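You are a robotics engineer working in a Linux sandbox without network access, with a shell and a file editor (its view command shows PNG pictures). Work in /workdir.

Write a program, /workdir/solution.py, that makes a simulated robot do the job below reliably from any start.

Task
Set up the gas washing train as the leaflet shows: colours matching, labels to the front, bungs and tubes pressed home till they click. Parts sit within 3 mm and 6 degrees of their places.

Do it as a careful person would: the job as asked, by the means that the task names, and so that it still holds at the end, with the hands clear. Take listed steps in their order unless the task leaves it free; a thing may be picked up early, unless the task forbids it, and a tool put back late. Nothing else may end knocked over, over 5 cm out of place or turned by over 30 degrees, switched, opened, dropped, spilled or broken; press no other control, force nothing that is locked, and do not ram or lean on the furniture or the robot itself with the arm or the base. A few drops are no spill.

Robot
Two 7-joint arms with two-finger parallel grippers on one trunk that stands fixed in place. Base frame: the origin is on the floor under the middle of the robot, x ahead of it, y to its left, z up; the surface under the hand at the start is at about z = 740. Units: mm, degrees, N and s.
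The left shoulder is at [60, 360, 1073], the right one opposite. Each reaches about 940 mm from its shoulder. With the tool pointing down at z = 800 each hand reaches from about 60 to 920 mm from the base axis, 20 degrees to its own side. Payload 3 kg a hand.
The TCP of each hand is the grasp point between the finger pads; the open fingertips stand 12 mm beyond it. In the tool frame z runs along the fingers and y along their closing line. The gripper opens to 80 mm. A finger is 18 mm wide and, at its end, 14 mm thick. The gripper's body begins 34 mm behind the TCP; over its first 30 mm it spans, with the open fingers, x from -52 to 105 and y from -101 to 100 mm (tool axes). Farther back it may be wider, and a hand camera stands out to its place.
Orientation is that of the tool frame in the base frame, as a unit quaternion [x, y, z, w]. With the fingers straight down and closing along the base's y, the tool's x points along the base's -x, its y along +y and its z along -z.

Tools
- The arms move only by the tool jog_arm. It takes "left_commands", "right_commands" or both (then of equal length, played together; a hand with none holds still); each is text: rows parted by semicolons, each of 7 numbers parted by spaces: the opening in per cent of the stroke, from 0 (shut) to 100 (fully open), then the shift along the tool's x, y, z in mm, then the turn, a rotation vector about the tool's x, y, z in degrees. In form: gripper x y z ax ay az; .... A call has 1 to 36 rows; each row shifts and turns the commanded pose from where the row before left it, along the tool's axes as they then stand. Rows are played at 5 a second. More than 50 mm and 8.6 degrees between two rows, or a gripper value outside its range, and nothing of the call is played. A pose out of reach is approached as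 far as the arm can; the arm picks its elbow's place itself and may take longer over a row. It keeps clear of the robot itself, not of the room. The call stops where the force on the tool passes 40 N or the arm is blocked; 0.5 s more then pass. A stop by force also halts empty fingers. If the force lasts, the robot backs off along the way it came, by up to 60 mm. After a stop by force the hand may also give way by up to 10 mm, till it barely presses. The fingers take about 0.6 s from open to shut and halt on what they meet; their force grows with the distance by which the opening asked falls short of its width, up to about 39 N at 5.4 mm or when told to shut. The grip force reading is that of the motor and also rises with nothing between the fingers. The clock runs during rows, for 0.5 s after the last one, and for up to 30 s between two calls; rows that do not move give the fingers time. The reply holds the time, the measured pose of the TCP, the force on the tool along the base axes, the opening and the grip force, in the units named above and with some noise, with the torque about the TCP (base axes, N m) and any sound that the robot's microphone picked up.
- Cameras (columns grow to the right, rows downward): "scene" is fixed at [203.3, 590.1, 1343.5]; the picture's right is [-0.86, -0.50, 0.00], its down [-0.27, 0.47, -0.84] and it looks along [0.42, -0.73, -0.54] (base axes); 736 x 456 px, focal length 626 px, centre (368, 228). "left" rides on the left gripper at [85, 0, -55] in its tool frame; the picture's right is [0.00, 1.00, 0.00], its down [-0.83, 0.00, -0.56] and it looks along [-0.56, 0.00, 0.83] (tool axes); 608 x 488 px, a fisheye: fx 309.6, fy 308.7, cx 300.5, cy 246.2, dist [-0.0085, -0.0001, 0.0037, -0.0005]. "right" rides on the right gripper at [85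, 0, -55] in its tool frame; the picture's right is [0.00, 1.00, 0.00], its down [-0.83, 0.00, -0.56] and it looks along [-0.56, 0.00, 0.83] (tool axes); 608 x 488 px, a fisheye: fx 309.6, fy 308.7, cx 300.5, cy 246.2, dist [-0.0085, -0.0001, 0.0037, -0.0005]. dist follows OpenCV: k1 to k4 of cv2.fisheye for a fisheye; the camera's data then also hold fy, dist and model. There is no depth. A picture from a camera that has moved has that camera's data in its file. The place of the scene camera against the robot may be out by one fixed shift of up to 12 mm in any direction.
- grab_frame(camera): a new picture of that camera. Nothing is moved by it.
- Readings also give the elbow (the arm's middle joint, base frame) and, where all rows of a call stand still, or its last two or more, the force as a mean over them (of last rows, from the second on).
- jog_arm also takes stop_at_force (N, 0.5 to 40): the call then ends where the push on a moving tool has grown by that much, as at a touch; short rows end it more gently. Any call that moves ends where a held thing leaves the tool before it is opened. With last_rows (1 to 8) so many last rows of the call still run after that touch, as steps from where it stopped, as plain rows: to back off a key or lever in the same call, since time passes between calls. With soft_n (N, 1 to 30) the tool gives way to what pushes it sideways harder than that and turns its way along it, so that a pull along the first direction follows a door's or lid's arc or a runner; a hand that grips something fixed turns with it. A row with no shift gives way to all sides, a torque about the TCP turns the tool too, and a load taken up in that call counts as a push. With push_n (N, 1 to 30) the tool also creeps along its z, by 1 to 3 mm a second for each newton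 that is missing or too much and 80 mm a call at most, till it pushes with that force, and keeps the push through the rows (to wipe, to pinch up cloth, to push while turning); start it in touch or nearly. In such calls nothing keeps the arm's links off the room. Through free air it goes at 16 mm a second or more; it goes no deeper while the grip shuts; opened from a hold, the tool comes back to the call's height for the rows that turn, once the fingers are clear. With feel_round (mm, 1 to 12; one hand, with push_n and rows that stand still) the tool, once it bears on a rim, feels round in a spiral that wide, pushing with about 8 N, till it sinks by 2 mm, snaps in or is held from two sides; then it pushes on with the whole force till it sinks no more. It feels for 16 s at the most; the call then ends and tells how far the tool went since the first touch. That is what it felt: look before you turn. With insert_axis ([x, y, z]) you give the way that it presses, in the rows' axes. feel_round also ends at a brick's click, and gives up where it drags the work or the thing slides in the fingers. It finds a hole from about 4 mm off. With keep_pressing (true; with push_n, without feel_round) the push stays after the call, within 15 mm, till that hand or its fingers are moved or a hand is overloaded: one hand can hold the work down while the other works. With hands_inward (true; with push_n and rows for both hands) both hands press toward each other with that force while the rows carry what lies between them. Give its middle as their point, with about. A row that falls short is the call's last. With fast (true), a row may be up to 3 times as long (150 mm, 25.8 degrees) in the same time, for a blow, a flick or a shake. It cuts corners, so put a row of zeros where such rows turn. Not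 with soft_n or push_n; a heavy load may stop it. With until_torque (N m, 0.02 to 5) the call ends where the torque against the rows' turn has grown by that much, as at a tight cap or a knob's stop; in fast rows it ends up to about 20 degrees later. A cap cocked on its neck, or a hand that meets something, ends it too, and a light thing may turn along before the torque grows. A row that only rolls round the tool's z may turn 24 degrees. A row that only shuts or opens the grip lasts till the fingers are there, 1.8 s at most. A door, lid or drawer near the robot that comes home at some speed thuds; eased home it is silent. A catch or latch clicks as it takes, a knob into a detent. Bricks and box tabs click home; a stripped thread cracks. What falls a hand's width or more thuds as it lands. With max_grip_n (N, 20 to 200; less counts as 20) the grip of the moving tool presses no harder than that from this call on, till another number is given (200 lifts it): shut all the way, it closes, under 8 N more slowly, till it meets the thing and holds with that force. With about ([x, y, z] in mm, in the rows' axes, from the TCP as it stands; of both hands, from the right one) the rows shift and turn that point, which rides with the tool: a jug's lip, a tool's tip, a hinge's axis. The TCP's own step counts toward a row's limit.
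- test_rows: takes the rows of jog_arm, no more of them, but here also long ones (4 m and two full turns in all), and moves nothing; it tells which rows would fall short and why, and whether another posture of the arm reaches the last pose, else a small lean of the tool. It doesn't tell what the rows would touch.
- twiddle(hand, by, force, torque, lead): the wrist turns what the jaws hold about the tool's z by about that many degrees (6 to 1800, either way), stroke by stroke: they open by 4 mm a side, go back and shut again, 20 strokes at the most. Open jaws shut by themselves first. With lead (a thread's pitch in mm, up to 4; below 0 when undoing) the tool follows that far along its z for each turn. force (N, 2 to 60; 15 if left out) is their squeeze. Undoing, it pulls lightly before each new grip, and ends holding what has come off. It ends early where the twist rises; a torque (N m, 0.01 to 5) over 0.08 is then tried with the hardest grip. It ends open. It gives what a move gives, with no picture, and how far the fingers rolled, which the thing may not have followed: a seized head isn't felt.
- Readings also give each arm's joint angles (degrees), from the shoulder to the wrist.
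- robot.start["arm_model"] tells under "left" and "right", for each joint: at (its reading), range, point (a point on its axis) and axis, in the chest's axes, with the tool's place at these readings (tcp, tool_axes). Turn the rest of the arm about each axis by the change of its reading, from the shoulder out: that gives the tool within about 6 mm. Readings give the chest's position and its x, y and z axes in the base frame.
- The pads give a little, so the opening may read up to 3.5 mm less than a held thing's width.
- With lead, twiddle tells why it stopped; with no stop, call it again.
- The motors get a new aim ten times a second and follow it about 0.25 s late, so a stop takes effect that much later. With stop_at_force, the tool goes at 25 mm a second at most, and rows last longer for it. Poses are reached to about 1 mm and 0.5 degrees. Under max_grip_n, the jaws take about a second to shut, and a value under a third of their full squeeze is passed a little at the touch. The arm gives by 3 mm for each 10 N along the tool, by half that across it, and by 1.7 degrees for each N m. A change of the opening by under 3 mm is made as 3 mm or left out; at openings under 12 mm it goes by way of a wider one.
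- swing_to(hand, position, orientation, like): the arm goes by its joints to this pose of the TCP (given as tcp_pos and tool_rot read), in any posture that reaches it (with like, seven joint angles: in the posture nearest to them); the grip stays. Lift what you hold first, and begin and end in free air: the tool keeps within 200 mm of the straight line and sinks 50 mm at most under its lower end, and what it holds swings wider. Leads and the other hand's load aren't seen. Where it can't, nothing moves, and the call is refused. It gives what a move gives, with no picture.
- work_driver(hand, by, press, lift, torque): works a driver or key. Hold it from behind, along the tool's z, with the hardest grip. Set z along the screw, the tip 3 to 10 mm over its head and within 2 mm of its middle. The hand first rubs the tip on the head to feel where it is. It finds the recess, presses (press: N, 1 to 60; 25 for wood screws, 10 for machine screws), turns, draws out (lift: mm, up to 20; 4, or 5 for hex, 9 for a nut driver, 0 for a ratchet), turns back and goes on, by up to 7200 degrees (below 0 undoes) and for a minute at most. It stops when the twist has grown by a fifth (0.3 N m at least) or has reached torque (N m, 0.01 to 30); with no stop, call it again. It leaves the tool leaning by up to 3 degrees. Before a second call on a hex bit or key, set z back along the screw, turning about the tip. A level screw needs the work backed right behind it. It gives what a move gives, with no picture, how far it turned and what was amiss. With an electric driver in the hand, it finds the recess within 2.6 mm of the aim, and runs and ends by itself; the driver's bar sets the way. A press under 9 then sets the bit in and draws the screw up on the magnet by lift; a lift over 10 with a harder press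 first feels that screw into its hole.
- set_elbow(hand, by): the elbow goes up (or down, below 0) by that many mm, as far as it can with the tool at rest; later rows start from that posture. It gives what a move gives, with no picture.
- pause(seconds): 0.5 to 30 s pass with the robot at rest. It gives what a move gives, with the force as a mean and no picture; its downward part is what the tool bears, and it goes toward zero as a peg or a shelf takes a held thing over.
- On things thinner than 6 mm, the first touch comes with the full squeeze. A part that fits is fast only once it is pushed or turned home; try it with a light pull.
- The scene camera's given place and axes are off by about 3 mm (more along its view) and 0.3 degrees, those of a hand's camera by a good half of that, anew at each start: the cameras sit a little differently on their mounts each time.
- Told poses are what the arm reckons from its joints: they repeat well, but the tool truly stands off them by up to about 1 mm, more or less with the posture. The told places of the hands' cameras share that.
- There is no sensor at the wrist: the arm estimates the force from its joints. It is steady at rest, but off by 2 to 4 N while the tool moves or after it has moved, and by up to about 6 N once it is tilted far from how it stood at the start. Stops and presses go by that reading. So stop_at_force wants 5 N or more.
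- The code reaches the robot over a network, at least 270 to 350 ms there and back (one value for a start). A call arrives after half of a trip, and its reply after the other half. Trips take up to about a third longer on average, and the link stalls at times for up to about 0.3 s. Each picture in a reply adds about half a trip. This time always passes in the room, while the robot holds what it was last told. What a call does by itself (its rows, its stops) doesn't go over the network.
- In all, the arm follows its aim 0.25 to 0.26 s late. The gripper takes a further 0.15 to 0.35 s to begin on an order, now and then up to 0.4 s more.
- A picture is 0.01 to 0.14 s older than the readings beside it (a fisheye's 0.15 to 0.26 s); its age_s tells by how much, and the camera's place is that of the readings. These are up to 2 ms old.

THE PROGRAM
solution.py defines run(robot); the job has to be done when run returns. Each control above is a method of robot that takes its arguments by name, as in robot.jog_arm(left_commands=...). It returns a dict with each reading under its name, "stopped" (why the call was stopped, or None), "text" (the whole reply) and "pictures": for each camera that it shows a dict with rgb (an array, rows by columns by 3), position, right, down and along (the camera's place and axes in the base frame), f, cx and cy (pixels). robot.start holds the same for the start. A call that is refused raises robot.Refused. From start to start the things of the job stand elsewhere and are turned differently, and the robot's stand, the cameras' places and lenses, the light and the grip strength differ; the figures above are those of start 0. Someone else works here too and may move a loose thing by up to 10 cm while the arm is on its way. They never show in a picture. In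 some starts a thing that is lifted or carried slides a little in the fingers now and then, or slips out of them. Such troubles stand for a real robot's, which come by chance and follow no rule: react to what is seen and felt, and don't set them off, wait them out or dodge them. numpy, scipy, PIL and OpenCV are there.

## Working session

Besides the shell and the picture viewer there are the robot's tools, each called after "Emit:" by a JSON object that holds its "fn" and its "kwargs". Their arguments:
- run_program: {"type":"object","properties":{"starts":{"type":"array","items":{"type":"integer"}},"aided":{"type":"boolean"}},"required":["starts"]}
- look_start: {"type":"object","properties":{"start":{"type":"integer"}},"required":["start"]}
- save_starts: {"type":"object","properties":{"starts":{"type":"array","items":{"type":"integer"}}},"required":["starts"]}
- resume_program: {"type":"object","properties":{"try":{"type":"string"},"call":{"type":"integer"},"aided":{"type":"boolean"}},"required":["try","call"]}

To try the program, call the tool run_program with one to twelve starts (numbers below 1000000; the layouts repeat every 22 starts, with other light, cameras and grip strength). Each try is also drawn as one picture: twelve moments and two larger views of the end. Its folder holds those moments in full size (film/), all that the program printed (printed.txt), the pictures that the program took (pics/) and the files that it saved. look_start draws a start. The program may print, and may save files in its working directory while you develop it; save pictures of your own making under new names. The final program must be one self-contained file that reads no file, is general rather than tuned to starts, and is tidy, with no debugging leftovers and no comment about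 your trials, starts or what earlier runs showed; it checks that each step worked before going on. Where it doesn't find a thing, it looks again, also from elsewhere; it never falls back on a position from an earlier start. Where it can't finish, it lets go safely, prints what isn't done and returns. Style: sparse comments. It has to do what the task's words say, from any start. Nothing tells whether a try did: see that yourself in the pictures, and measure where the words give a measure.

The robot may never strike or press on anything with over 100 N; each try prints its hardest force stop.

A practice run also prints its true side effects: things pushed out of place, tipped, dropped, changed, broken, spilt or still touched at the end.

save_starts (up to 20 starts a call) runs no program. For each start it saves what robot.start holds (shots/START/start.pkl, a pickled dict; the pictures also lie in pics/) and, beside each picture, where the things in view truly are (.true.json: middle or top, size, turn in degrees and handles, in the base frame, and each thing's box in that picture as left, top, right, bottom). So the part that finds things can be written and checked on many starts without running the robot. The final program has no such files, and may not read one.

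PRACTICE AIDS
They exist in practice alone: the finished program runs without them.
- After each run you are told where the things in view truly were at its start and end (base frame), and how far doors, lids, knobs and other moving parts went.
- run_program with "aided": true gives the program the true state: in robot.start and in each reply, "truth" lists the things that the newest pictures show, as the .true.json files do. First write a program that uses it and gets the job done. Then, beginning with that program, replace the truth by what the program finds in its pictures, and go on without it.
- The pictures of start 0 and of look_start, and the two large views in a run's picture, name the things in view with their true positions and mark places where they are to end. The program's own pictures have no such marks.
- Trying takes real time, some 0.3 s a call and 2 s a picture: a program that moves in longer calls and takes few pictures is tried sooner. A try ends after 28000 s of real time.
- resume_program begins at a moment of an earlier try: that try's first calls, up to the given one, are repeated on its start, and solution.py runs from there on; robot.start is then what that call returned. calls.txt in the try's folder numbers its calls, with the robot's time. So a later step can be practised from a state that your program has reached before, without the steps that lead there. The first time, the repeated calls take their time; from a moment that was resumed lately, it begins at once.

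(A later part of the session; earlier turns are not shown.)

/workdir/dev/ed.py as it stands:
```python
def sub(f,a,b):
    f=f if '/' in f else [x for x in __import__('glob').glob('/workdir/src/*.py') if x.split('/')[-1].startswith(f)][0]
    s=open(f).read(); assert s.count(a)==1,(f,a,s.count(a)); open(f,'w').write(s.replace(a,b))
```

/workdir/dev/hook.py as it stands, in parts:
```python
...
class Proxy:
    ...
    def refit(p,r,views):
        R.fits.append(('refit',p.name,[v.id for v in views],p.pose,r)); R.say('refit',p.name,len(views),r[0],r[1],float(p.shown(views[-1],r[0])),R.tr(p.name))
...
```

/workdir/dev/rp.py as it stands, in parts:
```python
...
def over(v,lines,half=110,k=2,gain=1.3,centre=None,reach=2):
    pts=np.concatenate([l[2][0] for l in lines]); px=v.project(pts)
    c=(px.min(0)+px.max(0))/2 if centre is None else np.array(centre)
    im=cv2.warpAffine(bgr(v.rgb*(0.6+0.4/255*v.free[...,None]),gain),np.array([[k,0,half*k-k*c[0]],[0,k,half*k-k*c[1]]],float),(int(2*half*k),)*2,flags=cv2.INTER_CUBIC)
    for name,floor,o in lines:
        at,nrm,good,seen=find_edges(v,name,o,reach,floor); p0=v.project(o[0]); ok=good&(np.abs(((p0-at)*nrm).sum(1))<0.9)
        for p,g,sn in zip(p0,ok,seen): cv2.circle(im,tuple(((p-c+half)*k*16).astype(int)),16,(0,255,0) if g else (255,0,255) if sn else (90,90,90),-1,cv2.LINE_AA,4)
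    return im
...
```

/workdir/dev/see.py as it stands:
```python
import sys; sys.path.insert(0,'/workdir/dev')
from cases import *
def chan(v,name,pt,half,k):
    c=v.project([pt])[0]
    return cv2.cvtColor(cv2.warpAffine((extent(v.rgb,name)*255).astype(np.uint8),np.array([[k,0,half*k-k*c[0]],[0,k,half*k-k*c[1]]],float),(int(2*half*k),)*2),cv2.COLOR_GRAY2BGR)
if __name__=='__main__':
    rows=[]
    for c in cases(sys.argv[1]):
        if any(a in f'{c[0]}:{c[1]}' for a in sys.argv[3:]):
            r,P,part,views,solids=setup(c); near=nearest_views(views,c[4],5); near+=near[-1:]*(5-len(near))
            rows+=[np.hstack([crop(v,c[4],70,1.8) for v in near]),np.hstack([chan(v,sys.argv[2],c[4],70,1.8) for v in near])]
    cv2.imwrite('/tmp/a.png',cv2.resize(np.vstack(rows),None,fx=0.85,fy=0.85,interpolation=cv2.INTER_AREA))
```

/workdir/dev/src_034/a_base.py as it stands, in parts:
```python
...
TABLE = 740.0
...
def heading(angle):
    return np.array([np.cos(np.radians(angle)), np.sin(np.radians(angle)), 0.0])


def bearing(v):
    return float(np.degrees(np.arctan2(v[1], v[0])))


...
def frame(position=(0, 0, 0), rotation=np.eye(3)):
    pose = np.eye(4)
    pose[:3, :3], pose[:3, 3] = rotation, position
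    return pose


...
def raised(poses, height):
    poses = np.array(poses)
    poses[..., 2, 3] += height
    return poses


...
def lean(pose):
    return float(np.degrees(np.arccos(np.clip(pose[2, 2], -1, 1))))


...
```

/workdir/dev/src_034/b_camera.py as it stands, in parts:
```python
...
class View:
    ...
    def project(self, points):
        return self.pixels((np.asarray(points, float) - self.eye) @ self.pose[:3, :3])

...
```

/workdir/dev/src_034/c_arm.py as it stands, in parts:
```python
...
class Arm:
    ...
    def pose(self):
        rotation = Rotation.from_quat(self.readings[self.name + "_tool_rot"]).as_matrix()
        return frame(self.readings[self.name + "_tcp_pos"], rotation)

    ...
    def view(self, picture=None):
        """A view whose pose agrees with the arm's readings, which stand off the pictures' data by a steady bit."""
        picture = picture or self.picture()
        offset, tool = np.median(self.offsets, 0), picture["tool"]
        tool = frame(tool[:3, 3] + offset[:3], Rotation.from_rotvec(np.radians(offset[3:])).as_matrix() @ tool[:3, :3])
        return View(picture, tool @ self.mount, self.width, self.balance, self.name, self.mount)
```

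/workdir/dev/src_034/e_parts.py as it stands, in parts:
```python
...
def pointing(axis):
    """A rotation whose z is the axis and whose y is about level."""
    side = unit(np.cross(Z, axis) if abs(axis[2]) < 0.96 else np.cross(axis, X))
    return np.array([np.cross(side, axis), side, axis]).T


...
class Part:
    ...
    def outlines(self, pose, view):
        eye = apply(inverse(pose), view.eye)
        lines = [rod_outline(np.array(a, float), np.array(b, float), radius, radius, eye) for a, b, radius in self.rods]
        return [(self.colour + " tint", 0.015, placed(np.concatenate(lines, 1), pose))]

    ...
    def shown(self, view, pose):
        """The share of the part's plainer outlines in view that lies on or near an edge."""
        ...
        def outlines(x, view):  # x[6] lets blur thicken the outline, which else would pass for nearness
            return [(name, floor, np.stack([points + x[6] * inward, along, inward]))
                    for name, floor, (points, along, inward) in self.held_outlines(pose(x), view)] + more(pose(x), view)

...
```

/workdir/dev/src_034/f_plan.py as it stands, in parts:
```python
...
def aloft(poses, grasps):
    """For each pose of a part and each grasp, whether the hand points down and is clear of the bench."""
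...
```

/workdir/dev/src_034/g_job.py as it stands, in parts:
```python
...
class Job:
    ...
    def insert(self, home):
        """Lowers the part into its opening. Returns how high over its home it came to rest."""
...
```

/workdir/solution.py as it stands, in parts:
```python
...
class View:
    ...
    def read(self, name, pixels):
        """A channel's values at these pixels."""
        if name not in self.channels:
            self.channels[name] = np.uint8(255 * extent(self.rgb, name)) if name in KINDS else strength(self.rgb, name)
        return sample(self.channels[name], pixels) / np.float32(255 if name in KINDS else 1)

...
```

```bash
cd /workdir && for s in 174 162 163 165; do echo == $s; grep "MOVE\|TROUBLE\|refit\|locate\|likeliest" runs/034_start$s/log.txt | grep -B3 -A4 "TROUBLE.*\(where\|missed\)" | cut -c1-170; done
```

```text
== 174
#36 === MOVE thistle funnel left aside 2.84 tool [704.2 -67.4 761.0 y-179.8 l172.0] to [501.6 256.4 761.0 y-97.5 l172.0] cpu100
#40 refit thistle funnel 2 [754.5 -28.7 750.1 y-142.3 l85.0] 0.50 0.92 
#44 refit thistle funnel 3 [754.4 -28.4 755.7 y-141.9 l90.2] 0.59 0.00 
#44 !!! TROUBLE the thistle funnel isn't where it was
#79 likeliest thistle funnel [17, 30] [752.2 -28.8 752.9 y-140.7 l88.2] 1.01 usual [752.9 -28.8 750.1 y-142.3 l85.0] 
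#79 === MOVE thistle funnel right aside 2.89 tool [704.1 -67.3 761.0 y-179.8 l172.0] to [470.6 167.8 761.0 y-127.5 l172.0] cpu145
#83 refit thistle funnel 2 [753.2 -29.8 750.1 y-142.5 l85.0] 0.39 0.96 
#87 refit thistle funnel 3 [752.9 -29.7 750.1 y-143.7 l85.0] 0.48 0.73 
--
#201 === MOVE red bung left fit 1.47 tool [625.8 308.1 768.0 y92.8 l180.0] to [634.9 151.4 846.0 y-179.9 l180.0] cpu201
#205 refit red bung 2 [625.0 308.7 766.0 y-177.1 l0.0] 0.77 1.00 
#209 refit red bung 3 [625.4 308.9 766.0 y-178.4 l0.0] 0.73 0.98 
#211 !!! TROUBLE the fingers missed the red bung
#248 likeliest red bung [58, 71] [602.4 384.9 766.0 y-0.0 l0.0] 1.16 usual [602.4 384.7 766.0 y-175.1 l0.0] 
#248 === MOVE red bung left fit 1.70 tool [602.4 384.7 768.0 y64.9 l180.0] to [634.9 151.4 846.0 y150.1 l180.0] cpu225
#252 refit red bung 2 [602.1 385.6 766.0 y-176.1 l0.0] 0.93 1.00 
#256 refit red bung 3 [602.2 385.5 766.0 y-175.6 l0.0] 0.87 0.98 
== 162
#330 === MOVE red bung left fit 1.97 tool [564.9 289.6 768.0 y35.9 l180.0] to [583.4 99.0 846.0 y-134.9 l180.0] cpu236
#334 refit red bung 2 [566.2 291.5 766.0 y77.5 l0.0] 0.73 1.00 
#338 refit red bung 3 [566.2 291.5 766.0 y77.0 l0.0] 0.49 0.00 
#338 !!! TROUBLE the red bung isn't where it was
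#375 likeliest red bung [92, 105] [617.2 307.6 766.0 y0.5 l0.0] 1.05 usual [617.1 307.5 766.0 y62.2 l0.0] 
#375 === MOVE red bung left fit 1.87 tool [617.1 307.5 768.0 y-87.8 l180.0] to [583.4 99.0 846.0 y120.1 l180.0] cpu263
#379 refit red bung 2 [618.5 307.2 766.0 y59.0 l0.0] 0.84 1.00 
#383 refit red bung 3 [618.4 307.1 766.0 y59.5 l0.0] 0.80 1.00 
== 163
#258 === MOVE blue bung right fit 1.47 tool [630.5 -264.4 768.0 y101.0 l180.0] to [684.2 60.4 846.0 y-179.9 l180.0] cpu243
#263 refit blue bung 2 [630.8 -264.4 766.0 y-169.8 l0.0] 0.93 1.00 
#267 refit blue bung 3 [630.8 -264.4 766.0 y-169.8 l0.0] 0.62 0.00 
#267 !!! TROUBLE the blue bung isn't where it was
#303 likeliest blue bung [67, 80] [580.3 -326.2 766.0 y3.3 l0.0] 1.03 usual [580.1 -326.1 766.0 y-143.3 l0.0] 
#303 === MOVE blue bung right fit 1.79 tool [580.1 -326.1 768.0 y96.7 l180.0] to [684.2 60.4 846.0 y150.1 l180.0] cpu267
#307 refit blue bung 2 [580.4 -325.6 766.0 y-143.7 l0.0] 0.94 1.00 
#311 refit blue bung 3 [580.4 -325.7 766.0 y-143.7 l0.0] 0.89 1.00 
== 165
#230 === MOVE blue bung right fit 1.77 tool [683.4 -242.5 768.0 y2.8 l180.0] to [584.2 10.4 846.0 y-135.0 l180.0] cpu265
#235 refit blue bung 2 [683.9 -241.5 766.0 y46.2 l0.0] 0.93 1.00 
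#239 refit blue bung 3 [683.9 -241.5 766.0 y46.2 l0.0] 0.63 0.00 
#239 !!! TROUBLE the blue bung isn't where it was
#275 likeliest blue bung [64, 77] [769.5 -267.1 766.0 y-15.1 l0.0] 1.02 usual [769.5 -267.2 766.0 y32.4 l0.0] 
#275 === MOVE blue bung right fit 1.47 tool [769.5 -267.2 768.0 y-57.6 l180.0] to [584.2 10.4 846.0 y-180.0 l180.0] cpu290
#279 refit blue bung 2 [770.1 -266.9 766.0 y29.5 l0.0] 0.70 1.00 
#283 refit blue bung 3 [770.1 -266.9 766.0 y29.6 l0.0] 0.72 1.00 
```

```bash
cd /workdir && export OMP_NUM_THREADS=1 OPENBLAS_NUM_THREADS=1 && cat > dev/t71.py <<'EOF'
import sys; sys.path.insert(0,'/workdir/dev')
from see import *
r=Run('034_start174')
F=r.of('refit','funnel'); f=F[1]; p=r.parts['thistle funnel']
vs=[r.view(i) for i in f[2]]
rows=[np.hstack([over(v,p.outlines(q,v),100,2,centre=v.project([f[3][:3,3]])[0]) for v in vs]) for q in (f[3],f[4][0])]
cv2.imwrite('/tmp/a.png',np.vstack(rows))
EOF
python3 dev/t71.py
```

```text
(no output)
```

View /tmp/a.png

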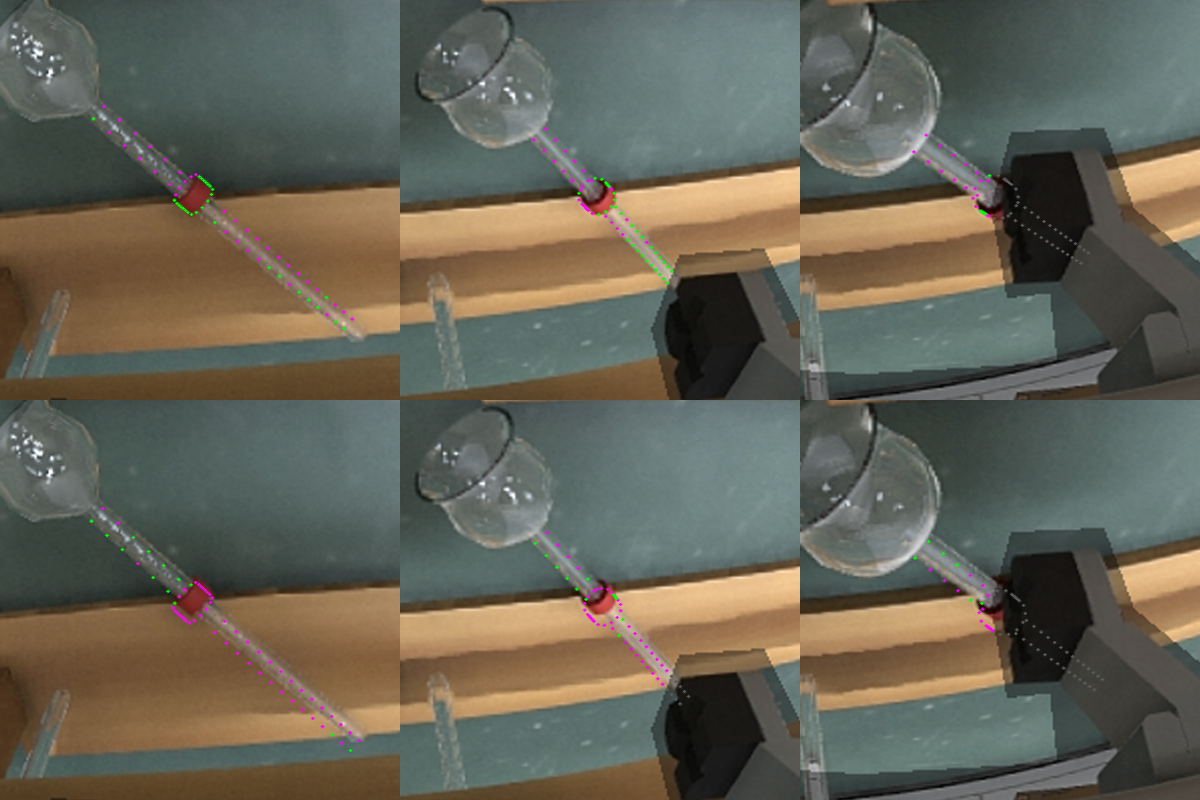

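```bash
cd /workdir && export OMP_NUM_THREADS=1 OPENBLAS_NUM_THREADS=1 && cat > dev/t80.py <<'EOF'
import sys; sys.path.insert(0,'/workdir/dev')
from see import *
for d in sorted(glob.glob('/workdir/runs/03[034]*')):
    n=os.path.basename(d); r=Run(n); p=r.parts['thistle funnel']
    for f in r.of('refit','funnel')[:4]:
        if abs(lean(f[4][0])-85)<0.01: continue
        vs=[r.view(i) for i in f[2]]; p.pose=f[3]; q,s=p.refit(vs)
        print(n,len(vs),f'old z{f[4][0][2,3]:.1f} l{lean(f[4][0]):.1f} {p.shown(vs[-1],f[4][0]):.2f} new z{q[2,3]:.1f} l{lean(q):.1f} {p.shown(vs[-1],q):.2f}',flush=True)
EOF
PYTHONPATH=dev python3 - <<'EOF'
from ed import sub
sub('e','''        return raised(frame(pose[:3, 3], pointing(pose[:3, 2])), max(-aloft.min(), 0)), share
''','''        height = max(pose[2, 3] - TABLE, 10.1)
        slope = np.clip(pose[2, 2], (15.5 - height) / 62, (height - 3) / 78)  # neither end sinks into the bench
        axis = np.sqrt(1 - slope ** 2) * heading(bearing(pose[:, 2])) + slope * Z
        return frame((*pose[:2, 3], TABLE + height), pointing(axis)), share
''')
EOF
python3 dev/t80.py; ./build dev/hook.py
```

```text
030_start149 3 old z754.4 l88.9 1.00 new z752.1 l86.8 1.00
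033_start152 2 old z754.2 l86.6 0.00 new z754.2 l86.6 0.00
033_start156 2 old z768.1 l101.7 0.83 new z766.9 l100.6 0.92
033_start156 3 old z768.6 l102.2 0.67 new z766.7 l100.4 0.79
034_start160 2 old z764.4 l95.6 1.00 new z764.4 l95.6 1.00
034_start160 3 old z764.2 l95.5 1.00 new z764.2 l95.5 1.00
034_start174 3 old z755.7 l90.2 0.00 new z750.6 l85.5 0.73
2440 solution.py
```

Emit:
{"fn": "run_program", "kwargs": {"starts": [167,168,169,170,171,172,173,175]}}

```text
start 167: the program ran to its end; ended at 836 s after 416 calls; force stops 0; side effects: none; picture: runs/035_start167/film.png
truly, at the start (base frame, mm): generator bottle middle [463.0, -67.0, 782.0], turned 109.0 degrees; wash bottle middle [536.0, 329.0, 782.0], turned 116.0 degrees; trap bottle middle [481.0, 57.0, 782.0], turned 54.0 degrees; red bung middle [713.0, 299.0, 753.0], turned 97.0 degrees; blue bung middle [541.0, -187.0, 753.0], turned -42.0 degrees; yellow bung middle [620.0, -196.0, 753.0], turned -173.0 degrees; blue link tube middle [679.0, 129.0, 805.0], turned -95.0 degrees; yellow link tube middle [664.0, -39.0, 805.0], turned -95.0 degrees; thistle funnel middle [755.0, -155.0, 749.0], turned 157.0 degrees; drying tube middle [686.0, 210.0, 848.0], turned -95.0 degrees; tubing rack middle [673.0, 65.0, 783.0], turned -95.0 degrees; leaflet middle [943.0, 142.0, 873.0], turned -79.0 degrees; chloride ball middle [661.0, 500.0, 772.0], turned -90.0 degrees; sodium ball middle [599.0, 500.0, 763.0], turned -90.0 degrees; thumb nut middle [760.0, 496.0, 755.0], turned 90.0 degrees
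truly, at the end (base frame, mm): generator bottle middle [585.0, 151.0, 788.0], turned -90.0 degrees; wash bottle middle [586.0, 61.0, 788.0], turned -90.0 degrees; trap bottle middle [586.0, -29.0, 788.0], turned -90.0 degrees; red bung middle [585.0, 151.0, 831.0], turned -91.0 degrees; blue bung middle [586.0, 61.0, 831.0], turned -90.0 degrees; yellow bung middle [586.0, -29.0, 831.0], turned -89.0 degrees; blue link tube middle [585.0, 100.0, 823.0], turned -89.0 degrees; yellow link tube middle [586.0, 10.0, 823.0], turned -90.0 degrees; thistle funnel middle [585.0, 151.0, 844.0], turned -29.0 degrees; drying tube middle [586.0, -40.0, 866.0], turned -120.0 degrees; sodium ball middle [599.0, 500.0, 763.0], turned -90.0 degrees; chloride ball middle [599.0, 560.0, 772.0], turned -90.0 degrees; chloride ball middle [661.0, 500.0, 772.0], turned -90.0 degrees

start 168: the program ran to its end; ended at 838 s after 421 calls; force stops 0; side effects: none; picture: runs/035_start168/film.png
truly, at the start (base frame, mm): generator bottle middle [496.0, -20.0, 782.0], turned 0.0 degrees; wash bottle middle [437.0, 231.0, 782.0], turned 91.0 degrees; trap bottle middle [466.0, 127.0, 782.0], turned -118.0 degrees; red bung middle [554.0, 288.0, 753.0], turned -62.0 degrees; blue bung middle [561.0, -275.0, 753.0], turned 61.0 degrees; yellow bung middle [551.0, -127.0, 753.0], turned -120.0 degrees; blue link tube middle [748.0, 155.0, 805.0], turned -90.0 degrees; yellow link tube middle [747.0, -14.0, 805.0], turned -90.0 degrees; thistle funnel middle [723.0, -185.0, 749.0], turned -5.0 degrees; drying tube middle [748.0, 236.0, 848.0], turned -90.0 degrees; tubing rack middle [747.0, 91.0, 783.0], turned -90.0 degrees; leaflet middle [928.0, 84.0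, 873.0], turned -99.0 degrees; chloride ball middle [661.0, 500.0, 772.0], turned -90.0 degrees; sodium ball middle [599.0, 500.0, 763.0], turned -90.0 degrees; thumb nut middle [760.0, 496.0, 755.0], turned 90.0 degrees
truly, at the end (base frame, mm): generator bottle middle [586.0, 151.0, 788.0], turned -90.0 degrees; wash bottle middle [586.0, 61.0, 788.0], turned -90.0 degrees; trap bottle middle [586.0, -30.0, 788.0], turned -90.0 degrees; red bung middle [586.0, 151.0, 831.0], turned -90.0 degrees; blue bung middle [586.0, 61.0, 831.0], turned -89.0 degrees; yellow bung middle [586.0, -30.0, 831.0], turned -89.0 degrees; blue link tube middle [586.0, 100.0, 823.0], turned -90.0 degrees; yellow link tube middle [586.0, 10.0, 823.0], turned -90.0 degrees; thistle funnel middle [586.0, 151.0, 844.0], turned -60.0 degrees; drying tube middle [586.0, -40.0, 866.0], turned -120.0 degrees; sodium ball middle [599.0, 500.0, 763.0], turned -90.0 degrees; chloride ball middle [599.0, 560.0, 772.0], turned -90.0 degrees; chloride ball middle [661.0, 500.0, 772.0], turned -90.0 degrees

start 169: the program ran to its end; ended at 851 s after 417 calls; force stops 0; side effects: none; picture: runs/035_start169/film.png
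truly, at the start (base frame, mm): generator bottle middle [399.0, -197.0, 782.0], turned -121.0 degrees; wash bottle middle [680.0, 332.0, 782.0], turned -162.0 degrees; trap bottle middle [740.0, 257.0, 782.0], turned 97.0 degrees; red bung middle [609.0, 258.0, 753.0], turned -65.0 degrees; blue bung middle [609.0, -247.0, 753.0], turned -68.0 degrees; yellow bung middle [526.0, -174.0, 753.0], turned 32.0 degrees; blue link tube middle [735.0, 75.0, 805.0], turned -90.0 degrees; yellow link tube middle [735.0, -94.0, 805.0], turned -90.0 degrees; thistle funnel middle [733.0, -268.0, 750.0], turned -29.0 degrees; drying tube middle [735.0, 155.0, 848.0], turned -90.0 degrees; tubing rack middle [735.0, 10.0, 783.0], turned -90.0 degrees; chloride ball middle [661.0, 450.0, 772.0], turned -90.0 degrees; leaflet middle [974.0, 10.0, 873.0], turned -90.0 degrees; sodium ball middle [599.0, 450.0, 763.0], turned -90.0 degrees; thumb nut middle [760.0, 446.0, 755.0], turned 90.0 degrees
truly, at the end (base frame, mm): generator bottle middle [586.0, 101.0, 788.0], turned -90.0 degrees; wash bottle middle [586.0, 11.0, 788.0], turned -90.0 degrees; trap bottle middle [586.0, -79.0, 788.0], turned -90.0 degrees; red bung middle [586.0, 101.0, 831.0], turned -89.0 degrees; blue bung middle [586.0, 11.0, 831.0], turned -90.0 degrees; yellow bung middle [586.0, -79.0, 831.0], turned -90.0 degrees; blue link tube middle [586.0, 50.0, 823.0], turned -90.0 degrees; yellow link tube middle [586.0, -40.0, 823.0], turned -90.0 degrees; thistle funnel middle [586.0, 101.0, 844.0], turned -50.0 degrees; drying tube middle [586.0, -90.0, 866.0], turned 0.0 degrees; sodium ball middle [599.0, 450.0, 763.0], turned -90.0 degrees; chloride ball middle [599.0, 510.0, 772.0], turned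 -90.0 degrees; chloride ball middle [661.0, 450.0, 772.0], turned -90.0 degrees; peg board middle [630.0, 510.0, 751.0], turned -90.0 degrees; sodium ball middle [599.0, 570.0, 763.0], turned -90.0 degrees; sodium ball middle [661.0, 510.0, 763.0], turned -90.0 degrees

start 170: the program ran to its end; ended at 971 s after 442 calls; force stops 0; side effects: none; picture: runs/035_start170/film.png
truly, at the start (base frame, mm): generator bottle middle [542.0, 137.0, 782.0], turned -146.0 degrees; wash bottle middle [864.0, 249.0, 782.0], turned -72.0 degrees; trap bottle middle [518.0, 280.0, 782.0], turned -179.0 degrees; red bung middle [700.0, 156.0, 753.0], turned -85.0 degrees; blue bung middle [590.0, -208.0, 753.0], turned 73.0 degrees; yellow bung middle [609.0, -113.0, 753.0], turned -126.0 degrees; blue link tube middle [778.0, 129.0, 805.0], turned -88.0 degrees; yellow link tube middle [783.0, -40.0, 805.0], turned -88.0 degrees; thistle funnel middle [873.0, -60.0, 749.0], turned 163.0 degrees; drying tube middle [775.0, 210.0, 848.0], turned -88.0 degrees; sodium ball middle [649.0, 500.0, 763.0], turned -90.0 degrees; chloride ball middle [711.0, 500.0, 772.0], turned -90.0 degrees; chloride ball middle [649.0, 560.0, 772.0], turned -90.0 degrees; tubing rack middle [780.0, 65.0, 783.0], turned -88.0 degrees; sodium ball middle [711.0, 560.0, 763.0], turned -90.0 degrees; peg board middle [680.0, 560.0, 751.0], turned -90.0 degrees
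truly, at the end (base frame, mm): generator bottle middle [635.0, 151.0, 788.0], turned -90.0 degrees; wash bottle middle [635.0, 61.0, 788.0], turned -90.0 degrees; trap bottle middle [636.0, -29.0, 788.0], turned -90.0 degrees; red bung middle [635.0, 151.0, 831.0], turned -90.0 degrees; blue bung middle [635.0, 61.0, 831.0], turned -90.0 degrees; yellow bung middle [636.0, -29.0, 831.0], turned -89.0 degrees; blue link tube middle [635.0, 100.0, 823.0], turned -90.0 degrees; yellow link tube middle [635.0, 10.0, 823.0], turned -90.0 degrees; thistle funnel middle [635.0, 151.0, 844.0], turned -45.0 degrees; drying tube middle [636.0, -40.0, 866.0], turned -150.0 degrees; sodium ball middle [649.0, 500.0, 763.0], turned -90.0 degrees; chloride ball middle [649.0, 560.0, 772.0], turned -90.0 degrees

start 171: the program ran to its end; ended at 1090 s after 506 calls; force stops 0; side effects: none; picture: runs/035_start171/film.png
truly, at the start (base frame, mm): generator bottle middle [508.0, -17.0, 782.0], turned -12.0 degrees; wash bottle middle [684.0, 412.0, 782.0], turned 34.0 degrees; trap bottle middle [469.0, 150.0, 782.0], turned -107.0 degrees; red bung middle [615.0, 282.0, 753.0], turned -153.0 degrees; blue bung middle [748.0, -160.0, 753.0], turned -122.0 degrees; yellow bung middle [612.0, -134.0, 753.0], turned -111.0 degrees; blue link tube middle [785.0, 125.0, 805.0], turned -90.0 degrees; yellow link tube middle [785.0, -44.0, 805.0], turned -90.0 degrees; thistle funnel middle [859.0, 87.0, 752.0], turned -133.0 degrees; drying tube middle [785.0, 205.0, 848.0], turned -90.0 degrees; sodium ball middle [649.0, 500.0, 763.0], turned -90.0 degrees; chloride ball middle [711.0, 500.0, 772.0], turned -90.0 degrees; chloride ball middle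 [649.0, 560.0, 772.0], turned -90.0 degrees; tubing rack middle [785.0, 60.0, 783.0], turned -90.0 degrees; peg board middle [680.0, 560.0, 751.0], turned -90.0 degrees; sodium ball middle [711.0, 560.0, 763.0], turned -90.0 degrees
truly, at the end (base frame, mm): generator bottle middle [636.0, 150.0, 788.0], turned -90.0 degrees; wash bottle middle [636.0, 61.0, 788.0], turned -90.0 degrees; trap bottle middle [635.0, -29.0, 788.0], turned -91.0 degrees; red bung middle [636.0, 150.0, 831.0], turned -89.0 degrees; blue bung middle [636.0, 61.0, 831.0], turned -90.0 degrees; yellow bung middle [635.0, -29.0, 831.0], turned -90.0 degrees; blue link tube middle [636.0, 100.0, 823.0], turned -90.0 degrees; yellow link tube middle [635.0, 10.0, 823.0], turned -90.0 degrees; thistle funnel middle [636.0, 150.0, 844.0], turned -15.0 degrees; drying tube middle [635.0, -40.0, 866.0], turned 131.0 degrees; sodium ball middle [649.0, 500.0, 763.0], turned -90.0 degrees; chloride ball middle [649.0, 560.0, 772.0], turned -90.0 degrees
the red bung isn't where it was: looking again.

start 172: the program ran to its end; ended at 1167 s after 579 calls; force stops 0; side effects: none; picture: runs/035_start172/film.png
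truly, at the start (base frame, mm): generator bottle middle [454.0, 34.0, 782.0], turned 77.0 degrees; wash bottle middle [676.0, 384.0, 782.0], turned -97.0 degrees; trap bottle middle [552.0, 288.0, 782.0], turned -83.0 degrees; red bung middle [623.0, 274.0, 753.0], turned -66.0 degrees; blue bung middle [764.0, -169.0, 753.0], turned -67.0 degrees; yellow bung middle [567.0, -186.0, 753.0], turned 160.0 degrees; blue link tube middle [757.0, 148.0, 805.0], turned -91.0 degrees; yellow link tube middle [754.0, -21.0, 805.0], turned -91.0 degrees; thistle funnel middle [587.0, 306.0, 750.0], turned 23.0 degrees; drying tube middle [759.0, 228.0, 848.0], turned -91.0 degrees; sodium ball middle [599.0, 500.0, 763.0], turned -90.0 degrees; chloride ball middle [661.0, 500.0, 772.0], turned -90.0 degrees; chloride ball middle [599.0, 560.0, 772.0], turned -90.0 degrees; peg board middle [630.0, 560.0, 751.0], turned -90.0 degrees; sodium ball middle [661.0, 560.0, 763.0], turned -90.0 degrees
truly, at the end (base frame, mm): generator bottle middle [585.0, 150.0, 788.0], turned -90.0 degrees; wash bottle middle [586.0, 61.0, 788.0], turned -90.0 degrees; trap bottle middle [586.0, -30.0, 788.0], turned -90.0 degrees; red bung middle [585.0, 150.0, 831.0], turned -90.0 degrees; blue bung middle [586.0, 61.0, 831.0], turned -90.0 degrees; yellow bung middle [586.0, -30.0, 831.0], turned -90.0 degrees; blue link tube middle [585.0, 100.0, 823.0], turned -90.0 degrees; yellow link tube middle [586.0, 10.0, 823.0], turned -90.0 degrees; thistle funnel middle [585.0, 150.0, 844.0], turned -32.0 degrees; drying tube middle [586.0, -41.0, 866.0], turned -120.0 degrees; sodium ball middle [599.0, 500.0, 763.0], turned -90.0 degrees; chloride ball middle [599.0, 560.0, 772.0],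 turned -90.0 degrees; chloride ball middle [661.0, 500.0, 772.0], turned -90.0 degrees
the yellow bottle slid in the fingers: looking again.
the blue bung slipped out: looking again.
the blue bung isn't where it was: looking again.

start 173: the program ran to its end; ended at 901 s after 439 calls; force stops 0; side effects: none; picture: runs/035_start173/film.png
truly, at the start (base frame, mm): generator bottle middle [506.0, -388.0, 782.0], turned 110.0 degrees; wash bottle middle [762.0, 166.0, 782.0], turned -89.0 degrees; trap bottle middle [675.0, 38.0, 782.0], turned 78.0 degrees; red bung middle [676.0, 145.0, 753.0], turned -41.0 degrees; blue bung middle [635.0, -263.0, 753.0], turned 26.0 degrees; yellow bung middle [546.0, -216.0, 753.0], turned -36.0 degrees; blue link tube middle [763.0, -6.0, 805.0], turned -93.0 degrees; yellow link tube middle [756.0, -175.0, 805.0], turned -93.0 degrees; thistle funnel middle [428.0, -38.0, 749.0], turned 20.0 degrees; drying tube middle [767.0, 74.0, 848.0], turned -93.0 degrees; sodium ball middle [599.0, 520.0, 763.0], turned -90.0 degrees; chloride ball middle [599.0, 460.0, 772.0], turned -90.0 degrees; lattice stand middle [615.0, 660.0, 809.0], turned -90.0 degrees; chloride ball middle [661.0, 520.0, 772.0], turned -90.0 degrees; sodium ball middle [599.0, 400.0, 763.0], turned -90.0 degrees; peg board middle [630.0, 460.0, 751.0], turned -90.0 degrees
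truly, at the end (base frame, mm): generator bottle middle [586.0, 50.0, 788.0], turned -90.0 degrees; wash bottle middle [585.0, -40.0, 788.0], turned -90.0 degrees; trap bottle middle [585.0, -130.0, 788.0], turned -90.0 degrees; red bung middle [586.0, 50.0, 831.0], turned -90.0 degrees; blue bung middle [585.0, -40.0, 831.0], turned -91.0 degrees; yellow bung middle [585.0, -130.0, 831.0], turned -90.0 degrees; blue link tube middle [586.0, -1.0, 823.0], turned -90.0 degrees; yellow link tube middle [585.0, -91.0, 823.0], turned -90.0 degrees; thistle funnel middle [586.0, 50.0, 844.0], turned -15.0 degrees; drying tube middle [585.0, -141.0, 866.0], turned -150.0 degrees; sodium ball middle [599.0, 400.0, 763.0], turned -90.0 degrees; chloride ball middle [599.0, 460.0, 772.0], turned -90.0 degrees; chloride ball middle [661.0, 400.0, 772.0], turned -90.0 degrees; sodium ball middle [599.0, 520.0, 763.0], turned -90.0 degrees; peg board middle [630.0, 460.0, 751.0], turned -90.0 degrees; sodium ball middle [661.0, 460.0, 763.0], turned -90.0 degrees

start 175: the program ran to its end; ended at 952 s after 477 calls; force stops 0; side effects: none; picture: runs/035_start175/film.png
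truly, at the start (base frame, mm): generator bottle middle [561.0, 53.0, 782.0], turned 127.0 degrees; wash bottle middle [723.0, 353.0, 782.0], turned 10.0 degrees; trap bottle middle [577.0, 379.0, 782.0], turned 169.0 degrees; red bung middle [708.0, 280.0, 753.0], turned -79.0 degrees; blue bung middle [787.0, -226.0, 753.0], turned 25.0 degrees; yellow bung middle [620.0, -138.0, 753.0], turned 173.0 degrees; blue link tube middle [794.0, 142.0, 805.0], turned -90.0 degrees; yellow link tube middle [794.0, -27.0, 805.0], turned -90.0 degrees; thistle funnel middle [777.0, -315.0, 749.0], turned -61.0 degrees; drying tube middle [794.0, 222.0, 848.0], turned -90.0 degrees; tubing rack middle [794.0, 77.0, 783.0], turned -90.0 degrees; sodium ball middle [649.0, 500.0, 763.0], turned -90.0 degrees; chloride ball middle [711.0, 500.0, 772.0], turned -90.0 degrees; chloride ball middle [649.0, 560.0, 772.0], turned -90.0 degrees; thumb nut middle [810.0, 496.0, 755.0], turned 90.0 degrees; sodium ball middle [711.0, 560.0, 763.0], turned -90.0 degrees
truly, at the end (base frame, mm): generator bottle middle [634.0, 150.0, 788.0], turned -90.0 degrees; wash bottle middle [635.0, 61.0, 788.0], turned -89.0 degrees; trap bottle middle [636.0, -29.0, 788.0], turned -90.0 degrees; red bung middle [634.0, 150.0, 831.0], turned -90.0 degrees; blue bung middle [635.0, 61.0, 831.0], turned -89.0 degrees; yellow bung middle [636.0, -29.0, 831.0], turned -89.0 degrees; blue link tube middle [635.0, 100.0, 823.0], turned -90.0 degrees; yellow link tube middle [636.0, 10.0, 823.0], turned -90.0 degrees; thistle funnel middle [634.0, 150.0, 844.0], turned -16.0 degrees; drying tube middle [636.0, -40.0, 866.0], turned 75.0 degrees; sodium ball middle [649.0, 500.0, 763.0], turned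 -90.0 degrees; chloride ball middle [649.0, 560.0, 772.0], turned -90.0 degrees
```

```bash
cd /workdir && ./build && wc -l solution.py && awk 'length>120' solution.py | head; grep -n -i -E "truth|pickle|open\(|start [0-9]|trial|debug|hook|TODO|imwrite|\.save" solution.py | head -30; python3 -c "import ast;ast.parse(open('solution.py').read());print('ok')"; python3 -m pyflakes solution.py 2>/dev/null | head; grep -n "#" solution.py | head -100
```

```text
2333 solution.py
2333 solution.py
ok
115:# ---------------------------------------------------------------- pictures
273:# ---------------------------------------------------------------- fitting outlines to edges
378:# ---------------------------------------------------------------- arms
409:        self.low[[3, 5]] = 30, 6  # a straight elbow or wrist is singular
602:# ---------------------------------------------------------------- finding things
748:# ---------------------------------------------------------------- parts
750:# A round stretch of a part that the fingers may pinch: how far behind its middle the TCP may stay, how far askew.
878:        def outlines(x, view):  # x[6] lets blur thicken the outline, which else would pass for nearness
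1040:             ("", 0.5, lattice(range(-9, 10, 3), (-25,), (37, 39))),  # the bolder line of print is the upper one
1211:        eye, tip = apply(inverse(pose), view.eye), self.tip + 2.5 * Z  # the last bit tapers and doesn't show
1407:        slope = np.clip(pose[2, 2], (15.5 - height) / 62, (height - 3) / 78)  # neither end sinks into the bench
1444:# ---------------------------------------------------------------- planning
1850:# ---------------------------------------------------------------- the job
1869:    # ---- moving and looking
1962:    # ---- taking hold
2010:        grasp = nudged(grasp, np.r_[miss[:3, 3], rotvec(miss[:3, :3])] * (1, 0, 1, 0, 1, 0))  # the pads centre the part
2057:    # ---- putting down and fitting
2224:    # ---- the whole job
2331:    except Exception as error:  # whatever went wrong, nothing is to stay in the hands
```

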